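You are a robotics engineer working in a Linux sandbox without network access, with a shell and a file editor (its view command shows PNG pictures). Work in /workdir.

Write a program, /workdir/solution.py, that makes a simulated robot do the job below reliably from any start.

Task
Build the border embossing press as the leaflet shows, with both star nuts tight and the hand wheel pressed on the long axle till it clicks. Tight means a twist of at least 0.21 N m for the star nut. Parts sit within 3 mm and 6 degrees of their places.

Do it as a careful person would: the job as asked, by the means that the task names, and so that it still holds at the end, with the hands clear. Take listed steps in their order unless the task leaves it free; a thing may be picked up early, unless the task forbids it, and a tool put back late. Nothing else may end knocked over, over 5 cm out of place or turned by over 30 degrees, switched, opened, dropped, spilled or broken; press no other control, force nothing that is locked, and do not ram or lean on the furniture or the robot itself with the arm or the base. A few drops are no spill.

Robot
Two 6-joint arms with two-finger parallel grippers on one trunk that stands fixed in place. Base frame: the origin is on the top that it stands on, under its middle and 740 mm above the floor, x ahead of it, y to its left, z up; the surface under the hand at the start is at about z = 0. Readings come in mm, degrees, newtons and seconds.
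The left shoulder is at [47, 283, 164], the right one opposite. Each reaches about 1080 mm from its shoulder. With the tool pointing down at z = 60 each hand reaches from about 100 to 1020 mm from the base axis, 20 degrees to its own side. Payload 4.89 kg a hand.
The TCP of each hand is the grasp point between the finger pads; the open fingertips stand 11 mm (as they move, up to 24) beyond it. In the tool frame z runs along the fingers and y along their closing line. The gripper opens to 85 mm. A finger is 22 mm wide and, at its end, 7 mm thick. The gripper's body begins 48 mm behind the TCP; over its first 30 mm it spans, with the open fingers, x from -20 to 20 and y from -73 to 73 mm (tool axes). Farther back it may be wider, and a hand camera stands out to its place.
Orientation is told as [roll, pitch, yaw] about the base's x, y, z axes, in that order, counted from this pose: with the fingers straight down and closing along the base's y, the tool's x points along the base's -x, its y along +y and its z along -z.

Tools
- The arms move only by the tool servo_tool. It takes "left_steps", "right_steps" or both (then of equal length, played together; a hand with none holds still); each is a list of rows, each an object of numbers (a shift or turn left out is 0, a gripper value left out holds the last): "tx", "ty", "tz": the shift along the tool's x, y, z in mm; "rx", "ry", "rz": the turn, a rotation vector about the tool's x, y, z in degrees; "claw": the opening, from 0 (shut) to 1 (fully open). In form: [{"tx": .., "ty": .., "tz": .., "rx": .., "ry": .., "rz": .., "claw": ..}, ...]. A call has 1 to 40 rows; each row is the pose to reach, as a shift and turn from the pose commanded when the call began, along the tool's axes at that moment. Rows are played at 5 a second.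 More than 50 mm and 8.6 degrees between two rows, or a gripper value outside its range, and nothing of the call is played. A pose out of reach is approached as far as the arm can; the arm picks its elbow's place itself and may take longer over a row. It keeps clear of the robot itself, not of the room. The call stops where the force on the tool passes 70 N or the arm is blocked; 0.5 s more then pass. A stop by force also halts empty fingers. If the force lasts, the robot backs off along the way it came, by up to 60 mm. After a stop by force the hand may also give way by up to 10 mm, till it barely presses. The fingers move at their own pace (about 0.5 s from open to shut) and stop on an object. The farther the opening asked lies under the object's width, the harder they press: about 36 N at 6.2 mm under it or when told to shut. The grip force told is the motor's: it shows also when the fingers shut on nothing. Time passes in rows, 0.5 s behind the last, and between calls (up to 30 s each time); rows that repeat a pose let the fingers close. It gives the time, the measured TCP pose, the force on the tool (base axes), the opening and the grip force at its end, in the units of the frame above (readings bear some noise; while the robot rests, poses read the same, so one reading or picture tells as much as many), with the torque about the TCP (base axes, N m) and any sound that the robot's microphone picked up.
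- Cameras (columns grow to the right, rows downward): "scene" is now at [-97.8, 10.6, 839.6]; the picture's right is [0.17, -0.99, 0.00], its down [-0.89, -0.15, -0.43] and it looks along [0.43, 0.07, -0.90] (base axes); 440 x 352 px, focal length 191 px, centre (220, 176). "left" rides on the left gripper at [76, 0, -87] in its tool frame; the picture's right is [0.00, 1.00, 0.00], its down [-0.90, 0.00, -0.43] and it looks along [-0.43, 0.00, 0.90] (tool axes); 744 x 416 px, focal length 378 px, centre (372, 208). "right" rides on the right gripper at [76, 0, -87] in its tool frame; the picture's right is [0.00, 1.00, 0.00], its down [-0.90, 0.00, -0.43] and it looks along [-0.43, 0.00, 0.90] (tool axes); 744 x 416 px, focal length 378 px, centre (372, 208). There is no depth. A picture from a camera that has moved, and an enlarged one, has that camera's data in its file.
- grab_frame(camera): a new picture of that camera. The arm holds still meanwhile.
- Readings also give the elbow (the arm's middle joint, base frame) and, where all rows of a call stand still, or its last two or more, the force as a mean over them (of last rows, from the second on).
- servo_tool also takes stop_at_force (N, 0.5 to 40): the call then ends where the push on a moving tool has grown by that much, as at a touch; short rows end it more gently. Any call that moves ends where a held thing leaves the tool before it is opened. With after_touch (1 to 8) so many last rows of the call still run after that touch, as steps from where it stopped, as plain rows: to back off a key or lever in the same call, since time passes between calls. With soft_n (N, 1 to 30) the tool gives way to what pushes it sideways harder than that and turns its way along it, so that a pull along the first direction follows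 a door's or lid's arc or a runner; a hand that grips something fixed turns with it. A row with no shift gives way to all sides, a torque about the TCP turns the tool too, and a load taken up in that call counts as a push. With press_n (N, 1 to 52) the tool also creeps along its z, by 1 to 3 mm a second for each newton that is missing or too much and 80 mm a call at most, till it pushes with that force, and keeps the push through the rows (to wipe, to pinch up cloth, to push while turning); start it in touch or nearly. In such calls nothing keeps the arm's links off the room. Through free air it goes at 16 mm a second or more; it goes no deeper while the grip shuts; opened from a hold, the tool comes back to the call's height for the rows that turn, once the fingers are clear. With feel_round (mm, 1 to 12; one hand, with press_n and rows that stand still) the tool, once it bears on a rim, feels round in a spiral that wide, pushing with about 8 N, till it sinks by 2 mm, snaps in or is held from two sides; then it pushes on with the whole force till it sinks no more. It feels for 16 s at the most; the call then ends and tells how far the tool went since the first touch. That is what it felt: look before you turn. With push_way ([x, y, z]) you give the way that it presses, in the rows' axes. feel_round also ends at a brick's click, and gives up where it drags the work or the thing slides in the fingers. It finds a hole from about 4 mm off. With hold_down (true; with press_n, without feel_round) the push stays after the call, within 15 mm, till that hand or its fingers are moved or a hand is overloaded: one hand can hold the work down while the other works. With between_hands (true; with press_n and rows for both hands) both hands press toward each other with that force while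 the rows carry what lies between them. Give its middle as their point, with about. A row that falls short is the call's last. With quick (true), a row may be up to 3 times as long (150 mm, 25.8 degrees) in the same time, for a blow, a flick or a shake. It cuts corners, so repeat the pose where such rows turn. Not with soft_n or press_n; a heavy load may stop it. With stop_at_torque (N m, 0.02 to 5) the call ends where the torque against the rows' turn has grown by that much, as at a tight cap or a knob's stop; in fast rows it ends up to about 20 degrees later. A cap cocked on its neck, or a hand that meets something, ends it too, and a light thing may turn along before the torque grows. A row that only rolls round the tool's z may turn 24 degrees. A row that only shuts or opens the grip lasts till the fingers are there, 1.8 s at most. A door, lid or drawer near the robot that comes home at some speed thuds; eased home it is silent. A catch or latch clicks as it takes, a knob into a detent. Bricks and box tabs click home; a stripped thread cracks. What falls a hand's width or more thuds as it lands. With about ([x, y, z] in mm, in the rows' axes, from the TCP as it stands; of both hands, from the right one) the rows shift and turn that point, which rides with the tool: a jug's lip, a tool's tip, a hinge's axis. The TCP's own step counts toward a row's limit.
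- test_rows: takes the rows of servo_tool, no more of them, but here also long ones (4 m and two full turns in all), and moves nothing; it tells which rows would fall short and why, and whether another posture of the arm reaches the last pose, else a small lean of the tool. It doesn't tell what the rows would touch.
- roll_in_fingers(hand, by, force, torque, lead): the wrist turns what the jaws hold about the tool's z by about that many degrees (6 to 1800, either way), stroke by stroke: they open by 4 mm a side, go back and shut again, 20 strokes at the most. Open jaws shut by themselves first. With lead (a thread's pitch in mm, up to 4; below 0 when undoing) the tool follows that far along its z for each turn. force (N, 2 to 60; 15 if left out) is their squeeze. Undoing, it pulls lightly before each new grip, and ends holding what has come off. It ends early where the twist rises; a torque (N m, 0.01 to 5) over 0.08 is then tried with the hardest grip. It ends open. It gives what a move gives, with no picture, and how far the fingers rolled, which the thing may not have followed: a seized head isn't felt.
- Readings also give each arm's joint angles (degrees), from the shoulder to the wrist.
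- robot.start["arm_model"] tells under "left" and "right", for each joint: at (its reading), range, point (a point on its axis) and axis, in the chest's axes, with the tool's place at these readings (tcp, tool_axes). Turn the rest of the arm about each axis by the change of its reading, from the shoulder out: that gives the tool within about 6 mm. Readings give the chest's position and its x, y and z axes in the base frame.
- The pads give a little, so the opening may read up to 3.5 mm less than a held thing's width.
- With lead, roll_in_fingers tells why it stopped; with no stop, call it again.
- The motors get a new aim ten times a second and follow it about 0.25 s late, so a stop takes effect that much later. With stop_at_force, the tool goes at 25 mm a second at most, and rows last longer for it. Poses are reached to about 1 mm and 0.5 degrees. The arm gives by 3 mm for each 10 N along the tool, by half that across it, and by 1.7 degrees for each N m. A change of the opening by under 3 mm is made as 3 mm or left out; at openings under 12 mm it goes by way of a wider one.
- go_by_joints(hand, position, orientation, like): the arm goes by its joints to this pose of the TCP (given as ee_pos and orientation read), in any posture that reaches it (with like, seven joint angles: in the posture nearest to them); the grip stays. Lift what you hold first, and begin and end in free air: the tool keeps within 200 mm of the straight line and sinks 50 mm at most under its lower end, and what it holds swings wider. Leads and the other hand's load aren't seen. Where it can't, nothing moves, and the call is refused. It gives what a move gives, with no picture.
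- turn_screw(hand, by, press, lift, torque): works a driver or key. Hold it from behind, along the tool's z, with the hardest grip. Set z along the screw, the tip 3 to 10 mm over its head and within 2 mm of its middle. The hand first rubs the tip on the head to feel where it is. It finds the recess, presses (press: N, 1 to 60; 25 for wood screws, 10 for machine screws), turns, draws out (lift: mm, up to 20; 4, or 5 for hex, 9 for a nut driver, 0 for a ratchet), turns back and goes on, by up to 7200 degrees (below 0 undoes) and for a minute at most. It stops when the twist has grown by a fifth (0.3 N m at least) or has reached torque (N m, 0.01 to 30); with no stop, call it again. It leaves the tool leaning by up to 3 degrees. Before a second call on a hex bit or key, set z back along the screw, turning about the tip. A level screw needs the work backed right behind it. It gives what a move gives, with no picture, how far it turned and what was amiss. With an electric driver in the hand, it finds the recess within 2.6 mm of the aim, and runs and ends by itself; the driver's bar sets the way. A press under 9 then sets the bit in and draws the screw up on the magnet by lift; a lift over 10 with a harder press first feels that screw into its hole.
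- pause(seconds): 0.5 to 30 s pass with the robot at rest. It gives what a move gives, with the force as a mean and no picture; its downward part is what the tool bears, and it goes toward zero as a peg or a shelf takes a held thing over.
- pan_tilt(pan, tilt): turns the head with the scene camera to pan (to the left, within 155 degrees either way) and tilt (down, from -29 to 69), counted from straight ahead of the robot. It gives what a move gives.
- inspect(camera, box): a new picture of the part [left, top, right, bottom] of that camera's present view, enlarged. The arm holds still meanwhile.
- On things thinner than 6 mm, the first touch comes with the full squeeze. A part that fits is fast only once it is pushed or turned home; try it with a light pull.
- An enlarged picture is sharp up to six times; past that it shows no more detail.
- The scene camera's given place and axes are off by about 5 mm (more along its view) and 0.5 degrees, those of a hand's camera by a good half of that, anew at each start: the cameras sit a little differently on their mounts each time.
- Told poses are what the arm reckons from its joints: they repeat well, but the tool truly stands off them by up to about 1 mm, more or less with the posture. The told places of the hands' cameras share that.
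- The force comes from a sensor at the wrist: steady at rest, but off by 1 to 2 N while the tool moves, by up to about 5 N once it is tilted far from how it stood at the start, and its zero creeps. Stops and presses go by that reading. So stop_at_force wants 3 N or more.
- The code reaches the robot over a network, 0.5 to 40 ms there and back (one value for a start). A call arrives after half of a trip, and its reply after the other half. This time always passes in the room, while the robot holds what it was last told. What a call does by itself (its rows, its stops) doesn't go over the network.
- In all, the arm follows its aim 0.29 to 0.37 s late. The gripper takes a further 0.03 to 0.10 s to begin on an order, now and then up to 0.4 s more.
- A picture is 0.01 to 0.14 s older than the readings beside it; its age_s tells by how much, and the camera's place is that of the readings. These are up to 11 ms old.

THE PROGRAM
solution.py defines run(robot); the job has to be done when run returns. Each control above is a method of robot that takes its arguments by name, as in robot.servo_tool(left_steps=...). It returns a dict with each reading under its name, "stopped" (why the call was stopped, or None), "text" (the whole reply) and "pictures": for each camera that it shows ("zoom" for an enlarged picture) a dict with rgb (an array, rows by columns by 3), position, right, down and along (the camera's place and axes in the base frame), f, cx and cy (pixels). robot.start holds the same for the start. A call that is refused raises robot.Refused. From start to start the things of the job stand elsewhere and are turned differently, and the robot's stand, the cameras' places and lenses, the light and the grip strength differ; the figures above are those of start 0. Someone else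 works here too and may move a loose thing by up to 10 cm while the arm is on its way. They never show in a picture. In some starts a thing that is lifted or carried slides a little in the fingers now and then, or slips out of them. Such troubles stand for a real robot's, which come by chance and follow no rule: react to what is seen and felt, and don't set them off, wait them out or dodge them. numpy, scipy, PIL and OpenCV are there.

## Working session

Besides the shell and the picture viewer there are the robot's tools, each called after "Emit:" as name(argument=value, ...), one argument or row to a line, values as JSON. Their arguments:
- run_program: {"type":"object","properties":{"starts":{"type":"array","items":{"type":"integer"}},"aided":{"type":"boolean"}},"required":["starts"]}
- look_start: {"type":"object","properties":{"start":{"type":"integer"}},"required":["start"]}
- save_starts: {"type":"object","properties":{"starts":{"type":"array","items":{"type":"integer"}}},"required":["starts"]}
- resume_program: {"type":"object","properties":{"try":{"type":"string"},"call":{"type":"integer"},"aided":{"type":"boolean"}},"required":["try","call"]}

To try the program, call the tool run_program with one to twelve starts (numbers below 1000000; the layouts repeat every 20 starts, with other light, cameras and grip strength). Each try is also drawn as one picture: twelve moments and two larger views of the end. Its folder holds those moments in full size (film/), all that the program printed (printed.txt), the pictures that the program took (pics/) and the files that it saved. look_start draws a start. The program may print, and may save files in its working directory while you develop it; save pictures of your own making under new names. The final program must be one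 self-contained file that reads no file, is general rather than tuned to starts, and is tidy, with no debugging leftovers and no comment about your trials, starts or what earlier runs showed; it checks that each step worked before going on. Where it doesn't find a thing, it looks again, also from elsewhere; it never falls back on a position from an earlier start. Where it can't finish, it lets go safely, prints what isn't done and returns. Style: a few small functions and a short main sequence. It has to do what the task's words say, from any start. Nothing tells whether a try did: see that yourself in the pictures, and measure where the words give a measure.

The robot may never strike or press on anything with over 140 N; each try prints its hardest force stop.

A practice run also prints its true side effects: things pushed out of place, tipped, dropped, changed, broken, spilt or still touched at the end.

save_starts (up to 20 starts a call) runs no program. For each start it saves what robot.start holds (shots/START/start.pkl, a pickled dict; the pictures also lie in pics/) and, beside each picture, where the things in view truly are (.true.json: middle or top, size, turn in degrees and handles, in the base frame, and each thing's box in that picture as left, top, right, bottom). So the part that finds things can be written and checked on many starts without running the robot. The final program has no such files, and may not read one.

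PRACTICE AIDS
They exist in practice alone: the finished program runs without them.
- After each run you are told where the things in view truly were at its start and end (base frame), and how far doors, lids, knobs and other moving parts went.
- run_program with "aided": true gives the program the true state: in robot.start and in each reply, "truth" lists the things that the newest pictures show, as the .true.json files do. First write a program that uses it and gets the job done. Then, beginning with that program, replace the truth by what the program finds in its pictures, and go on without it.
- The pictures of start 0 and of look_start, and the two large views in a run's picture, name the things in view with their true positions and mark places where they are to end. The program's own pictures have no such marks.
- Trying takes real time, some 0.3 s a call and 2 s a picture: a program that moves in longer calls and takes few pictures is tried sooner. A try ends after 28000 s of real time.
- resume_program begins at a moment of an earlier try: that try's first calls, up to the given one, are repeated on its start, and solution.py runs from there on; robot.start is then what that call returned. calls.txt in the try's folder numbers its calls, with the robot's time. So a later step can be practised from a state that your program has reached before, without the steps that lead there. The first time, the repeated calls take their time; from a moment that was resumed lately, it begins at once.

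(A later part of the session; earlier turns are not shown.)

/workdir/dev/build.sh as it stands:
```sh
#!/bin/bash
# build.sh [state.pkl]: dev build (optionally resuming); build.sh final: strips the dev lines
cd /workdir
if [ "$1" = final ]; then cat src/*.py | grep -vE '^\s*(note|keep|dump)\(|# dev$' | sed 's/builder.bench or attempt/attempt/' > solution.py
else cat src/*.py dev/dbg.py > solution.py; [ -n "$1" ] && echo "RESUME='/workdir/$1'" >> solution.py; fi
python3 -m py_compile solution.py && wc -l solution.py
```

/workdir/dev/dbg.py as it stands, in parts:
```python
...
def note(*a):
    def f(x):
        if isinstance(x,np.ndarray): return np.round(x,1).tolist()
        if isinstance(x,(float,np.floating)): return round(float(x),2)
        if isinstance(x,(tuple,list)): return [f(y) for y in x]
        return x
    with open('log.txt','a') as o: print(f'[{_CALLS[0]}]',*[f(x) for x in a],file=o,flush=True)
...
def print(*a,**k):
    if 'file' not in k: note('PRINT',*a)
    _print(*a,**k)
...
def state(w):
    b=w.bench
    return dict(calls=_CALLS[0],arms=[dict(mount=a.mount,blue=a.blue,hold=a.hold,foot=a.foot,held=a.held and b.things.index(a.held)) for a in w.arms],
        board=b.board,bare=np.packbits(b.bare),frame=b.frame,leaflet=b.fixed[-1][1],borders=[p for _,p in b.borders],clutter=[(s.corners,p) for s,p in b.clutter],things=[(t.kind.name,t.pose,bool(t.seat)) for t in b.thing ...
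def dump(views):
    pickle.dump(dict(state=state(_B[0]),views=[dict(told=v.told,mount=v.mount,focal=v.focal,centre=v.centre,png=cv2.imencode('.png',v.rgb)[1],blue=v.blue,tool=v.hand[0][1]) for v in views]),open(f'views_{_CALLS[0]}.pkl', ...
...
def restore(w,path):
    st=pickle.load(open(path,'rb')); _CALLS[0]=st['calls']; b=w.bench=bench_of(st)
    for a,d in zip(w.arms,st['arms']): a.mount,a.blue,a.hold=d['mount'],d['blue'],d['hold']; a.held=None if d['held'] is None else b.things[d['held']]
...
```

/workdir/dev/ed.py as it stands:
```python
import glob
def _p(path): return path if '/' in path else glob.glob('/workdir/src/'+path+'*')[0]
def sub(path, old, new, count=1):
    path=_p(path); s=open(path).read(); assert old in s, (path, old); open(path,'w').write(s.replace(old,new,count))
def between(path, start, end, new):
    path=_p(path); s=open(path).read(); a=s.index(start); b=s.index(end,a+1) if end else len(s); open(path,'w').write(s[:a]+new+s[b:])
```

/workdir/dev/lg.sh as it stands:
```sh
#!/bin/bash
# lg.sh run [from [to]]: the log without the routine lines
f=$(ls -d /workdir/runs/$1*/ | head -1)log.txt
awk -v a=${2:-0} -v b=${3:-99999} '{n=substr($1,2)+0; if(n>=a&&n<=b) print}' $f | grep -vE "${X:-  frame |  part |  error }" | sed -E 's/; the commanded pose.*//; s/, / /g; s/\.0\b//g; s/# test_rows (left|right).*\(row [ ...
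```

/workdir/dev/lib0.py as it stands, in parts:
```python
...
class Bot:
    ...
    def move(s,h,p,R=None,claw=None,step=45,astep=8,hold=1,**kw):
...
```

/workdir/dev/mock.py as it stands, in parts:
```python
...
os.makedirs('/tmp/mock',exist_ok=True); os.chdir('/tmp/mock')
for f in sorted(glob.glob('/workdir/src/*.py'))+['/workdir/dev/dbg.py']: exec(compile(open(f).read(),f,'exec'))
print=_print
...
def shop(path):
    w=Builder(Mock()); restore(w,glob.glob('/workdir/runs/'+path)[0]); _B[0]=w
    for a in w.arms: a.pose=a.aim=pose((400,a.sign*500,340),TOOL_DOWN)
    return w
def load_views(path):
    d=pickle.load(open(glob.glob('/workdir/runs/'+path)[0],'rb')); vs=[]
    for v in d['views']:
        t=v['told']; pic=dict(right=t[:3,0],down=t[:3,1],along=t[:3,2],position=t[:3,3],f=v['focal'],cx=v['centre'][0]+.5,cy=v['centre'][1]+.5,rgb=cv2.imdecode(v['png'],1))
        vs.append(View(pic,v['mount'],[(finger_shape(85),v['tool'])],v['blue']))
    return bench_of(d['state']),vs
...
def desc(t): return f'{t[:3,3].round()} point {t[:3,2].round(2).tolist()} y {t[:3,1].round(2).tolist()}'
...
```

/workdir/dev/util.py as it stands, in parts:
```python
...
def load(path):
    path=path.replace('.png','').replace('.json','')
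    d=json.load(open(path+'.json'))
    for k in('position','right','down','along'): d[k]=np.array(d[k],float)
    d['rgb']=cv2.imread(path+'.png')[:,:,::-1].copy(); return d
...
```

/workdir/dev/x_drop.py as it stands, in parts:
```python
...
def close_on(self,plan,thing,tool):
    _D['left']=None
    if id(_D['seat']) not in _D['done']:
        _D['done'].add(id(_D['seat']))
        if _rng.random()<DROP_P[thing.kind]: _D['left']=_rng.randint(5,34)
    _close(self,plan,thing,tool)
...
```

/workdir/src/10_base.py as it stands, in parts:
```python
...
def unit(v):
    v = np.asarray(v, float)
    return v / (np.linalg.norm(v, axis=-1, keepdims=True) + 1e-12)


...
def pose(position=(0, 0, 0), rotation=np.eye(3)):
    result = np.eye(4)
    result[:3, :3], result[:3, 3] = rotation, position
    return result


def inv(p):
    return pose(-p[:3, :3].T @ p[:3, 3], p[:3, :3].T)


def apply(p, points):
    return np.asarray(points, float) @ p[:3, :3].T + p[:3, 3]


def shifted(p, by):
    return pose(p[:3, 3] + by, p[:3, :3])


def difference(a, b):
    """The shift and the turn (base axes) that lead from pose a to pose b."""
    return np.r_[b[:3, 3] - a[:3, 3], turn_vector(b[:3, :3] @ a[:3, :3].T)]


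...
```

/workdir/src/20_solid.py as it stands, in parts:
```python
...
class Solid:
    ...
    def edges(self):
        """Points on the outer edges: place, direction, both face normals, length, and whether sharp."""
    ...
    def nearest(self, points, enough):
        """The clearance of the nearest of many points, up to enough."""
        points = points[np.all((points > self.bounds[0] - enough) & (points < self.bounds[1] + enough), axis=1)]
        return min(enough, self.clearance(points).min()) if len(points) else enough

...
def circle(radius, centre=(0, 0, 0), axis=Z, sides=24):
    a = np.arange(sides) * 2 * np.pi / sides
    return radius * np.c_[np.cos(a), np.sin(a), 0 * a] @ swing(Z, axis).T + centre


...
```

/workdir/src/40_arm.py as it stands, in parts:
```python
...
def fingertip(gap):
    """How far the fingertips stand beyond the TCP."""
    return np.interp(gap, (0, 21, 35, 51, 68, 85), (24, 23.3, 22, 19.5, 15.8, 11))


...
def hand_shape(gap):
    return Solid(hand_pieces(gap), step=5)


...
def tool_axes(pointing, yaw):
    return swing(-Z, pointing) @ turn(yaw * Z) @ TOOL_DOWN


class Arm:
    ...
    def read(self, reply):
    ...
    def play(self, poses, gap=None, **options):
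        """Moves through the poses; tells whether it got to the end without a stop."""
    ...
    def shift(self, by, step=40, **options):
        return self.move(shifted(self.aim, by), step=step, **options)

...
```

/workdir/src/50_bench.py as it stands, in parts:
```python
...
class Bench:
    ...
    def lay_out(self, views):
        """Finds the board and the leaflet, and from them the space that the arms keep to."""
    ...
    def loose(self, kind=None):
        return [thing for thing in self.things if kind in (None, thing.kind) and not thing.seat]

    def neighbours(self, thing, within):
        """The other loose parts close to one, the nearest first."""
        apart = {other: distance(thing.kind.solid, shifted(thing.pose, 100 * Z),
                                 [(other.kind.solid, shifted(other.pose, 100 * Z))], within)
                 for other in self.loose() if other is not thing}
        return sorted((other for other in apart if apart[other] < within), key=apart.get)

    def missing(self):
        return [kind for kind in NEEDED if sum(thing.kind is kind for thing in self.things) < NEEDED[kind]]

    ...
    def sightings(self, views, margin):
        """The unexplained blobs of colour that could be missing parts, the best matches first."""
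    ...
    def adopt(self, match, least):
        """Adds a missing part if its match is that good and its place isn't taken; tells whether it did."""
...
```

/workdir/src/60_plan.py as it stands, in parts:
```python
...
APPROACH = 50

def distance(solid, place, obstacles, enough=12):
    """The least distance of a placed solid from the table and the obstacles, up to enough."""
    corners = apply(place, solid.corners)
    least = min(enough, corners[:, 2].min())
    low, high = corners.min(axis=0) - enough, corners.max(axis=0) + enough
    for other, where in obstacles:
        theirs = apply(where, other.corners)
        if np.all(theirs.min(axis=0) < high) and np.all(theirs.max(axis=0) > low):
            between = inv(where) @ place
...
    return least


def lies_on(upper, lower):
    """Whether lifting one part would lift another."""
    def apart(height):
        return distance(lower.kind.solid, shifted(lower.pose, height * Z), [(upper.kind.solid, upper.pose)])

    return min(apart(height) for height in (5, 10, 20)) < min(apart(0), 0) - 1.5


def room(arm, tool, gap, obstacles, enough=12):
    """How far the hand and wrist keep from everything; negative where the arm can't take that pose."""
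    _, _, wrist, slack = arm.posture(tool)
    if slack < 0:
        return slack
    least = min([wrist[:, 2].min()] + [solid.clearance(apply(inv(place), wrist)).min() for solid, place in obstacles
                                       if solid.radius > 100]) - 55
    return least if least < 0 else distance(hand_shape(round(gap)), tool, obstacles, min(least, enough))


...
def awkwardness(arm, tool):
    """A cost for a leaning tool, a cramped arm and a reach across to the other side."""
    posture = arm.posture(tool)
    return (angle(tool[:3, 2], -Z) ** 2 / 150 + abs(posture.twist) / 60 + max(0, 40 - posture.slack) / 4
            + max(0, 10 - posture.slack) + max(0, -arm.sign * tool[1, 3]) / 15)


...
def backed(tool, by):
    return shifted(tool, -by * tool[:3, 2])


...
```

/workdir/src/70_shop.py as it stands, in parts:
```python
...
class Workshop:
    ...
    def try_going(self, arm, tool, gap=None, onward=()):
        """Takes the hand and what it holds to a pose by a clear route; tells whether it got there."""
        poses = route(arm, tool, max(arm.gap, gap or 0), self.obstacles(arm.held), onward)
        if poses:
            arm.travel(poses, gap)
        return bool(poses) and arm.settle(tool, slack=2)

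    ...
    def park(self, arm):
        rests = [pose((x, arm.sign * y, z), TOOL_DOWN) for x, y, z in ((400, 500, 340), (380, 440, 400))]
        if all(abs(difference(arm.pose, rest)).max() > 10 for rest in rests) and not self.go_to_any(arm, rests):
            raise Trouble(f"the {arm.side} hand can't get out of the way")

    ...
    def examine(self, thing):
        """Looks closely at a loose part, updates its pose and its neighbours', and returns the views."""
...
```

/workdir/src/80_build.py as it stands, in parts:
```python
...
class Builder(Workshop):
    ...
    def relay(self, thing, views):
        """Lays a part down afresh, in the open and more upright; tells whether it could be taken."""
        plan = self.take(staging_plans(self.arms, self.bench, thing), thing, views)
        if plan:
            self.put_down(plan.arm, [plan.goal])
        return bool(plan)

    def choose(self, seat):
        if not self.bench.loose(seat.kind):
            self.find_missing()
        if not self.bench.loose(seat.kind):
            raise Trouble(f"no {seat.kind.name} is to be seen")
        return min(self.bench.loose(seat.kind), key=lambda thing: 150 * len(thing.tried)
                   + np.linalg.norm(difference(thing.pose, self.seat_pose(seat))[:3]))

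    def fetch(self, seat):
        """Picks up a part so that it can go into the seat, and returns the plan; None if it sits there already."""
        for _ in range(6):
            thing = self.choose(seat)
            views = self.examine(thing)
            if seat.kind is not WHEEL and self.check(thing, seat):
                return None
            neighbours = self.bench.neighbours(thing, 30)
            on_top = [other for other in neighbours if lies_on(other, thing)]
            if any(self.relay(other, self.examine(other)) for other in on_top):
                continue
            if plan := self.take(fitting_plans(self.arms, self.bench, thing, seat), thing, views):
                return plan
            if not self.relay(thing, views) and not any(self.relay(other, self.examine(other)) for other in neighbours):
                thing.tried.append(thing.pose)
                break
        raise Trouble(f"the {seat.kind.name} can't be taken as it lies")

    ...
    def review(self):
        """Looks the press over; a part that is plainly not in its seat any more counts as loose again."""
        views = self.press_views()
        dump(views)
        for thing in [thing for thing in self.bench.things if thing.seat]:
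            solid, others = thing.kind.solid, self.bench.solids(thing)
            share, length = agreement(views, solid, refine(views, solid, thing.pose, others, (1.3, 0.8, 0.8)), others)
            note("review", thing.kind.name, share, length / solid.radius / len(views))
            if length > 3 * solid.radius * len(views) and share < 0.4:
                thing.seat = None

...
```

```bash
cd /workdir && cat > /tmp/e.py <<'E'
exec(open('/workdir/dev/ed.py').read())
between('60','def distance(solid','def lies_on','''def apart(solid, place, obstacles, enough=12):
    """The least distance of a placed solid from the obstacles, up to enough."""
    corners, least = apply(place, solid.corners), enough
    low, high = corners.min(axis=0) - enough, corners.max(axis=0) + enough
    for other, where in obstacles:
        theirs = apply(where, other.corners)
        if np.all(theirs.min(axis=0) < high) and np.all(theirs.max(axis=0) > low):
            between = inv(where) @ place
            least = min(least, other.nearest(apply(between, solid.edges[0]), least),
                        solid.nearest(apply(inv(between), other.edges[0]), least))
    return least


def distance(solid, place, obstacles, enough=12):
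    """The least distance of a placed solid from the table and the obstacles, up to enough."""
    return min(apply(place, solid.corners)[:, 2].min(), apart(solid, place, obstacles, enough))


''')
between('60','    def apart(height):','def room(','''    def gap(height):
        return apart(lower.kind.solid, shifted(lower.pose, height * Z), [(upper.kind.solid, upper.pose)])

    return min(gap(height) for height in (5, 10, 20)) < min(gap(0), 0) - 1.5


''')
between('50','        apart = {other: distance(','    def missing(','''        gaps = {other: apart(thing.kind.solid, thing.pose, [(other.kind.solid, other.pose)], within)
                for other in self.loose() if other is not thing}
        return sorted((other for other in gaps if gaps[other] < within), key=gaps.get)

''')
s=open('/workdir/src/60_plan.py').read().rstrip('\n')+'''


def dragging_plans(arms, bench, thing):
    """Ways to draw a part along under the shut fingers, as (arm, tool, shift); those that free it best first."""
    solid, obstacles, place = thing.kind.solid, bench.obstacles(thing), shifted(thing.pose, 3 * Z)
    top = np.r_[place[:2, 3], apply(place, solid.corners)[:, 2].max()]
    tools = [backed(pose(top, tool_axes(pointing, yaw)), fingertip(0))
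             for pointing in (-Z, *unit(circle(0.3, -Z, sides=4))) for yaw in range(-135, 181, 45)]
    holds = sorted(itertools.product(arms, tools), key=lambda option: awkwardness(*option))
    now = apart(solid, place, obstacles[1:], 40)
    gains = [(apart(solid, shifted(place, by), obstacles[1:], 40) - length / 20, by)
             for length in (40, 90, 150) for by in circle(length, sides=36)]
    for gain, by in sorted(gains, key=lambda option: -option[0]):
        steps = np.linspace(0 * by, by, 10)
        if gain > now and all(distance(solid, shifted(place, step), obstacles) > min(now, 0) - 1 for step in steps):
            yield from itertools.islice(((arm, tool, by) for arm, tool in holds if all(
                room(arm, shifted(tool, step), 0, obstacles) > 3 for step in steps)), 2)


'''
open('/workdir/src/60_plan.py','w').write(s)
sub('80','''    def choose(self, seat):''','''    def drag(self, thing):
        """Draws a part that can't be gripped out into the open; tells whether there was a way to."""
        for arm, tool, by in itertools.islice(dragging_plans(self.arms, self.bench, thing), 10):
            self.park(self.other(arm))
            if self.try_going(arm, shifted(tool, 20 * Z), 0, [tool, shifted(tool, by)]):
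                arm.shift(-35 * Z, 4, stop_at_force=4)
                note("drag", arm.side, by, difference(tool, arm.pose), arm.force)
                arm.shift(by, 6, press_n=6, push_way=(-Z @ arm.aim[:3, :3]).tolist())
                note("dragged", difference(tool, arm.pose), arm.force)
                thing.pose = shifted(thing.pose, difference(tool, arm.pose)[:3] * (1, 1, 0))
                arm.shift(60 * Z, 10)
                return True
        return False

    def choose(self, seat):''')
sub('80','''            if not self.relay(thing, views) and not any(self.relay(other, self.examine(other)) for other in neighbours):
''','''            if not (self.relay(thing, views) or any(self.relay(other, self.examine(other)) for other in neighbours)
                    or self.drag(thing)):
''')
sub('/workdir/dev/dbg.py',"st=pickle.load(open(path,'rb')); ","st=pickle.load(open(path,'rb')); st=st.get('state',st); ")
E
python3 /tmp/e.py; cat > dev/t_f.py <<'E'
exec(open('/workdir/dev/mock.py').read())
w=shop('029_start24/views_511.pkl'); b,vs=load_views('029_start24/views_511.pkl'); w.bench.lay_out(load_views('029_start24/views_66.pkl')[1][:4]); b=w.bench
b.adopt(b.sightings(vs,300)[0].match,.6); t=b.things[-1]; t0=time.time()
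for a,tool,by in itertools.islice(dragging_plans(w.arms,b,t),4): print(a.side,desc(tool),by,time.time()-t0)
b.things.remove(t); st=state(w); st['calls']=511; pickle.dump(st,open('/workdir/dev/s24.pkl','wb'))
E
OMP_NUM_THREADS=1 python3 dev/t_f.py
```

```text
found top plate 0.74 [542.44, 8.19, 14.06] [-0.0, -0.0, 12.0]
left [542.   8.  45.] point [0.0, 0.0, -1.0] y [0.71, 0.71, 0.0] [-26.  147.7   0. ] 0.27482104301452637
left [542.   8.  45.] point [0.0, 0.0, -1.0] y [0.0, 1.0, 0.0] [-26.  147.7   0. ] 0.34038758277893066
left [542.   8.  45.] point [0.0, 0.0, -1.0] y [0.71, 0.71, 0.0] [-15.6  88.6   0. ] 0.3655402660369873
left [542.   8.  45.] point [0.0, 0.0, -1.0] y [0.0, 1.0, 0.0] [-15.6  88.6   0. ] 0.38691186904907227
```

```bash
cd /workdir && dev/build.sh dev/s24.pkl && cat >> solution.py <<'E'
_res=resume
def resume(w): _res(w); w.review()
E
sed -n 505,513p runs/029_start24/calls.txt
```

```text
1917 solution.py
505 813.8 s servo_tool
506 813.8 s grab_frame
507 813.9 s test_rows
508 817.1 s servo_tool
509 817.2 s test_rows
510 820.5 s servo_tool
511 820.5 s grab_frame
512 825.6 s test_rows
513 828.9 s servo_tool
```

Emit:
resume_program(
  try="runs/029_start24",
  call=511,
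)

```text
start 24: the program ran to its end; ended at 1292 s after 253 calls; force stops 0; side effects: none; picture: runs/030_start24/film.png
truly, at the start (base frame, mm): white block middle [279.0, -117.0, 24.0], turned 101.0 degrees; white block middle [281.0, -190.0, 24.0], turned -176.0 degrees; black block middle [305.0, -301.0, 22.0], turned 22.0 degrees; rubber roller middle [490.0, 206.0, 24.0], turned 180.0 degrees; pattern roller middle [420.0, 215.0, 24.0], turned -180.0 degrees; top plate middle [490.0, -225.0, 21.0], turned -90.0 degrees; feed tray middle [497.0, -369.0, 34.0], turned 80.0 degrees; feed tray middle [497.0, 333.0, 34.0], turned -115.0 degrees; hand wheel middle [301.0, -344.0, 32.0], turned -141.0 degrees; press leaflet middle [677.0, -38.0, 133.0], turned -90.0 degrees; press frame middle [405.0, 0.0, 70.0], turned -90.0 degrees; blue project board middle [385.0, 0.0, 9.0], turned -90.0 degrees; teal ribbon reel middle [720.0, -500.0, 10.0], turned 90.0 degrees
truly, at the end (base frame, mm): brass block middle [405.0, 53.0, 47.0], turned 89.0 degrees; brass block middle [405.0, -53.0, 47.0], turned 90.0 degrees; white block middle [405.0, -53.0, 70.0], turned 90.0 degrees; white block middle [405.0, 53.0, 70.0], turned 90.0 degrees; black block middle [405.0, 54.0, 98.0], turned 90.0 degrees; black block middle [406.0, -53.0, 98.0], turned 90.0 degrees; rubber roller middle [405.0, -8.0, 55.0], turned -180.0 degrees; pattern roller middle [405.0, 0.0, 85.0], turned 180.0 degrees; top plate middle [543.0, 9.0, 13.0], turned -78.0 degrees; feed tray middle [355.0, 0.0, 52.0], turned 90.0 degrees; feed tray middle [455.0, 0.0, 52.0], turned -90.0 degrees; hand wheel middle [301.0, -344.0, 32.0], turned -148.0 degrees; star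 nut middle [381.0, -139.0, 17.0], turned 109.0 degrees; star nut middle [388.0, -261.0, 17.0], turned -132.0 degrees; napkin middle [430.0, 561.0, 27.0], its own corners [[329.0, 667.0, 45.0], [367.0, 530.0, 0.0], [522.0, 466.0, 8.0], [581.0, 547.0, 15.0]], 23% lying open; gold ribbon reel middle [696.0, -604.0, 30.0], turned 90.0 degrees
Hitch: the top plate was not where it had been.
Hitch: the top plate was not where it had been.
Hitch: the top plate was not where it had been.
Hitch: the top plate was not where it had been.
Hitch: the top plate was not where it had been.
Hitch: the top plate was not where it had been.
Hitch: the top plate was not where it had been.
Not done: top plate, star nut, star nut, hand wheel.
```

```bash
cd /workdir && X="  frame |  part |  error " dev/lg.sh 030 | head -40; ls runs/030_start24/k*
```

```text
[523] review white block 0.74 1.94
[523] review feed tray 0.76 7.05
[523] review brass block 0.82 1.61
[523] review brass block 0.7 1.66
[523] review feed tray 0.31 6.9
[523] review black block 0.83 5.46
[523] review black block 0.75 6.33
[523] review pattern roller 0.64 3.58
[523] review rubber roller 0.54 0.83
[523] review white block 0.7 1.75
[529] examined feed tray 2 0.57 [3.6 0.9 0.7]
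[529] check feed tray [3.3 0.6 0.2 0.9 22.6 0.8] False
[532] hover right 58 [0 0 29] [1 23 1] 74 [0.4 0.2 0.6 0.4 -1.2 -0] [0.57 326.23]
[534] down [0.9 0.8 0.4 0 0.1 -0] [0.3 0.6 0.7] None
[536] shut 58.4 [-0.4 -0.2 3.7]
[552] in [0 0 0] [-0.5 -0.3 -0.5 -0 -0.1 -0.1] [0.3 0.1 1.5]
[556] check feed tray [-0.4 -0.4 -0.3 0 -0 0] True
[556] SAVED 10 real 454 cpu 23
[556] missing ['top plate']
[578] found top plate 0.71 [542.2 8.1 15.2] [-0 0 12]
[586] examined top plate 2 0.84 [0.8 -0 -2]
[589] drag left [-26 147.7 0] [0.1 -0.1 -3.6 -0.1 -0.2 -0.1] [0.1 0.1 2.5]
[590] dragged [-25.4 146.5 -11.8 -0.4 -0.4 -0.1] [1 -4.8 5.1]
[597] examined top plate 2 0 0
[597] missing ['top plate']
[606] found top plate 0.7 [542.4 7.6 14.1] [0 -0 12]
[606] PRINT Hitch: the top plate was not where it had been.
[612] examined top plate 2 0.82 [0.7 0.3 -0.9]
[615] drag left [-26 147.7 0] [-0.4 0.3 -3.6 0.1 0.1 -0.2] [0.5 0.5 2.1]
[616] dragged [-25.2 147.2 -11.6 -0.2 -0.1 -0.2] [1.6 -4.1 5.1]
[623] examined top plate 2 0 0
[623] missing ['top plate']
[632] found top plate 0.69 [542.5 7.7 13.5] [-1 -0 12]
[632] PRINT Hitch: the top plate was not where it had been.
[638] examined top plate 2 0.8 [0.7 0.3 -0.5]
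[641] drag left [-26 147.7 0] [-0.3 0.4 -3.5 0.3 0.1 -0] [0.7 0.2 2]
[642] dragged [-24.7 146 -11.6 -0.3 -0.1 -0] [1.5 -6.1 7.6]
[649] examined top plate 2 0 0
[649] missing ['top plate']
[658] found top plate 0.7 [542.6 7.7 13.9] [-0 0 12]
runs/030_start24/k529.jpg
runs/030_start24/k532.jpg
runs/030_start24/k544.jpg
runs/030_start24/k551.jpg
runs/030_start24/k556.jpg
runs/030_start24/k586.jpg
runs/030_start24/k597.jpg
runs/030_start24/k612.jpg
runs/030_start24/k623.jpg
runs/030_start24/k638.jpg
runs/030_start24/k649.jpg
runs/030_start24/k664.jpg
runs/030_start24/k675.jpg
runs/030_start24/k690.jpg
runs/030_start24/k701.jpg
runs/030_start24/k716.jpg
runs/030_start24/k727.jpg
runs/030_start24/k742.jpg
runs/030_start24/k753.jpg
```

```bash
cd /workdir && cat > /tmp/e.py <<'E'
exec(open('/workdir/dev/ed.py').read())
between('60','def dragging_plans',None,'''def pushes(arms, thing, by, obstacles):
    """The arms and tool poses from which shut fingers can push a part along by that shift."""
    solid, way = thing.kind.solid, unit(by)
    low = np.r_[thing.pose[:2, 3], apply(thing.pose, solid.corners)[:, 2].min() + 3.5]
    tools = [backed(pose(low, tool_axes(pointing, np.degrees(np.arctan2(way[1], way[0])) + yaw)), fingertip(0))
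             for pointing in (-Z, *unit(circle(0.3, -Z, sides=4))) for yaw in range(0, 360, 90)]
    for arm, tool in sorted(itertools.product(arms, tools), key=lambda option: awkwardness(*option)):
        while apart(hand_shape(0), tool, [(solid, thing.pose)]) < 4:
            tool = shifted(tool, -3 * way)
        if all(room(arm, shifted(tool, step), 0, obstacles) > 1.5 for step in np.linspace(0 * by, by, 10)):
            yield arm, tool, by


def pushing_plans(arms, bench, thing):
    """Ways to push a part out into the open, as (arm, tool, shift); those that free it best first."""
    solid, obstacles, place = thing.kind.solid, bench.obstacles(thing), shifted(thing.pose, 3 * Z)
    now = apart(solid, place, obstacles[1:], 40)
    gains = [(apart(solid, shifted(place, by), obstacles[1:], 40) - length / 20, by)
             for length in (40, 90, 150) for by in circle(length, sides=36)]
    for gain, by in sorted(gains, key=lambda option: -option[0]):
        if gain > now and all(apart(solid, shifted(place, step), obstacles) > min(now, 0) - 1
                              for step in np.linspace(0 * by, by, 10)):
            yield from itertools.islice(pushes(arms, thing, by, obstacles), 2)


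''')
between('80','    def drag(self','    def choose(','''    def push_out(self, thing):
        """Pushes a part that can't be gripped out into the open; tells whether there was a way to."""
        for arm, tool, by in itertools.islice(pushing_plans(self.arms, self.bench, thing), 10):
            self.park(self.other(arm))
            if self.try_going(arm, shifted(tool, APPROACH * Z), 0, [tool, shifted(tool, by)]):
                if arm.move(tool, step=5, stop_at_force=6):
                    arm.shift(by, 5, stop_at_force=8)
                    thing.pose = shifted(thing.pose, difference(tool, arm.pose)[:3] - 4 * unit(by))
                note("pushed", arm.side, by, difference(tool, arm.pose), arm.force, arm.stopped)
                arm.play([shifted(arm.aim, height * Z - 4 * unit(by)) for height in (0, 15, APPROACH)])
                return True
        return False

''')
sub('80','self.drag(thing)','self.push_out(thing)')
sub('80','and share < 0.4:','and share < 0.5:')
E
python3 /tmp/e.py; sed -i 's/dragging_plans/pushing_plans/' dev/t_f.py; OMP_NUM_THREADS=1 python3 dev/t_f.py; cp runs/030_start24/state_10.pkl dev/s24b.pkl; dev/build.sh dev/s24b.pkl
```

```text
found top plate 0.74 [542.44, 8.19, 14.06] [-0.0, -0.0, 12.0]
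left [558. -77.  37.] point [0.0, 0.0, -1.0] y [-0.17, 0.98, -0.0] [-26.  147.7   0. ] 0.3242807388305664
right [558. -77.  37.] point [0.0, 0.0, -1.0] y [-0.17, 0.98, -0.0] [-26.  147.7   0. ] 0.3721604347229004
left [558. -77.  37.] point [0.0, 0.0, -1.0] y [-0.17, 0.98, -0.0] [-15.6  88.6   0. ] 0.4211573600769043
right [558. -77.  37.] point [0.0, 0.0, -1.0] y [-0.17, 0.98, -0.0] [-15.6  88.6   0. ] 0.4671204090118408
1924 solution.py
```

Emit:
resume_program(
  try="runs/030_start24",
  call=556,
)

```text
start 24: the program ran to its end; ended at 1619 s after 229 calls; force stops 0; side effects: none; picture: runs/031_start24/film.png
truly, at the start (base frame, mm): white block middle [279.0, -117.0, 24.0], turned 101.0 degrees; white block middle [281.0, -190.0, 24.0], turned -176.0 degrees; black block middle [305.0, -301.0, 22.0], turned 22.0 degrees; rubber roller middle [490.0, 206.0, 24.0], turned 180.0 degrees; pattern roller middle [420.0, 215.0, 24.0], turned -180.0 degrees; top plate middle [490.0, -225.0, 21.0], turned -90.0 degrees; feed tray middle [497.0, -369.0, 34.0], turned 80.0 degrees; feed tray middle [497.0, 333.0, 34.0], turned -115.0 degrees; hand wheel middle [301.0, -344.0, 32.0], turned -141.0 degrees; press leaflet middle [677.0, -38.0, 133.0], turned -90.0 degrees; press frame middle [405.0, 0.0, 70.0], turned -90.0 degrees; blue project board middle [385.0, 0.0, 9.0], turned -90.0 degrees; teal ribbon reel middle [720.0, -500.0, 10.0], turned 90.0 degrees
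truly, at the end (base frame, mm): brass block middle [405.0, 54.0, 47.0], turned 90.0 degrees; brass block middle [405.0, -52.0, 47.0], turned 90.0 degrees; white block middle [405.0, -52.0, 70.0], turned 90.0 degrees; white block middle [405.0, 54.0, 70.0], turned 90.0 degrees; black block middle [405.0, 54.0, 98.0], turned 90.0 degrees; rubber roller middle [405.0, -8.0, 55.0], turned -180.0 degrees; pattern roller middle [405.0, 1.0, 85.0], turned 180.0 degrees; top plate middle [404.0, 0.0, 116.0], turned -90.0 degrees; feed tray middle [355.0, 1.0, 52.0], turned 90.0 degrees; feed tray middle [454.0, 0.0, 52.0], turned -90.0 degrees; hand wheel middle [405.0, -77.0, 55.0], turned 0.0 degrees; star nut middle [425.0, 53.0, 128.0], turned 82.0 degrees; star nut middle [385.0, -53.0, 128.0], turned -123.0 degrees; napkin middle [430.0, 561.0, 27.0], its own corners [[329.0, 667.0, 45.0], [367.0, 530.0, 0.0], [522.0, 466.0, 8.0], [581.0, 547.0, 15.0]], 23% lying open; gold ribbon reel middle [696.0, -604.0, 30.0], turned 90.0 degrees; patterned paper pad middle [665.0, 640.0, 5.0], turned -83.0 degrees
The press is built.
```

```bash
cd /workdir && X="  frame |  part |  error |rolled|press |# " dev/lg.sh 031 | head -40
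```

```text
[556] missing ['top plate']
[578] found top plate 0.67 [542.2 8 15.6] [-1 1 12]
[586] examined top plate 2 0.77 [1 -0.1 -2.7]
[590] pushed left [-26 147.7 0] [-25 137.7 1 -0.6 0.1 0.2] [1.4 -2 -0.1] stopped in row 31 (left hand): the force on the tool changed by as much as was asked
[597] examined top plate 2 0.82 [3.3 -11.8 -1]
[600] hover left 58 [0 0 18] [1 -1 -80] 74 [0.3 0.7 0.4 -0.2 0.1 -0.1] [0.89 378.27]
[602] down [0.3 -0.3 0.2 -0.1 0.2 0.5] [0.8 0.4 1] None
[604] shut 57.9 [0.4 0.6 1.3]
[623] in [0 0 0] [-0.2 -0.7 -0.4 0.3 -0.1 -0.2] [0.2 0.1 -0.6]
[627] check top plate [-0.2 -0.8 -0.4 -0 -0.1 -0.1] True
[627] SAVED 11 real 96 cpu 20
[635] examined star nut 2 0.86 [0.8 -0.1 -2.4]
[638] hover right 28.5 [0.8 0 19.6] [1 -1 32] 44.5 [-0.1 -0 0 -0.3 -0.1 -0.3] [0.83 126.26]
[640] down [0.1 0.1 0.2 0.2 0.1 0.4] [0.2 -0.6 -0.4] None
[642] shut 26.9 [0.6 -0.2 0]
[659] in [0 0 0] [0.2 -0.2 -0.5 0 -0.2 -0.2] [-0.4 -0.3 0.6]
[677] check star nut [-0.1 0 -0.8 0.8 -0.9 -0] True
[677] SAVED 12 real 286 cpu 26
[685] examined star nut 2 0.84 [0.9 -0.3 -3]
[688] hover right 28.5 [0.8 0 19.6] [-0 -1 -3] 44.5 [-0.1 0.1 0 -0.3 -0.4 -0] [0.8 126.28]
[690] down [0.4 0.6 -0.2 0 -0 0.1] [-0.5 0.6 -0.3] None
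[692] shut 28 [-0.4 0.3 0.1]
[705] in [0 0 0] [-0.3 -0.4 -0.8 -0.3 0.1 -0] [-0.8 -0.4 0.5]
[723] check star nut [-0.3 -0.2 0.1 1 0.3 -0] True
[723] SAVED 13 real 478 cpu 31
[732] examined hand wheel 2 0.87 [0.1 0.3 -0.1]
[735] hover right 46.7 [0 -6.6 19.5] [-3 50 -96] 62.7 [0.1 -0 0.2 -0.5 0 -0.4] [0.79 171.84]
[737] down [0.1 -0.3 0.4 -0 -0.1 0.1] [-0.7 -0.5 1.1] None
[739] shut 46.7 [3.2 -1.6 15.5]
[756] in [0 0 0] [1 0 -0.2 0 2.9 -0.1] [-1.5 -1.6 -0.2]
[770] check hand wheel [0.7 -0.6 -0.6 0.1 -0 0.1] True
[770] SAVED 14 real 532 cpu 37
[785] review white block 0.7 1.53
[785] review star nut 0.74 7.63
[785] review feed tray 0.76 6.07
[785] review brass block 0.77 1.95
[785] review brass block 0.74 1.07
[785] review star nut 0.73 7.61
[785] review hand wheel 0.71 4.91
[785] review feed tray 0.81 4.14
```

```bash
cd /workdir && sed -i 's/^DROP_P=.*/DROP_P={BRASS:.25,WHITE:.3,BLACK:.3,TRAY:.3,RUBBER:.4,PATTERN:.4,PLATE:.5,NUT:.4,WHEEL:.6}/; s/randint(5,34)/randint(8,32)/' dev/x_drop.py && dev/build.sh && cat dev/x_drop.py >> solution.py
```

```text
1923 solution.py
```

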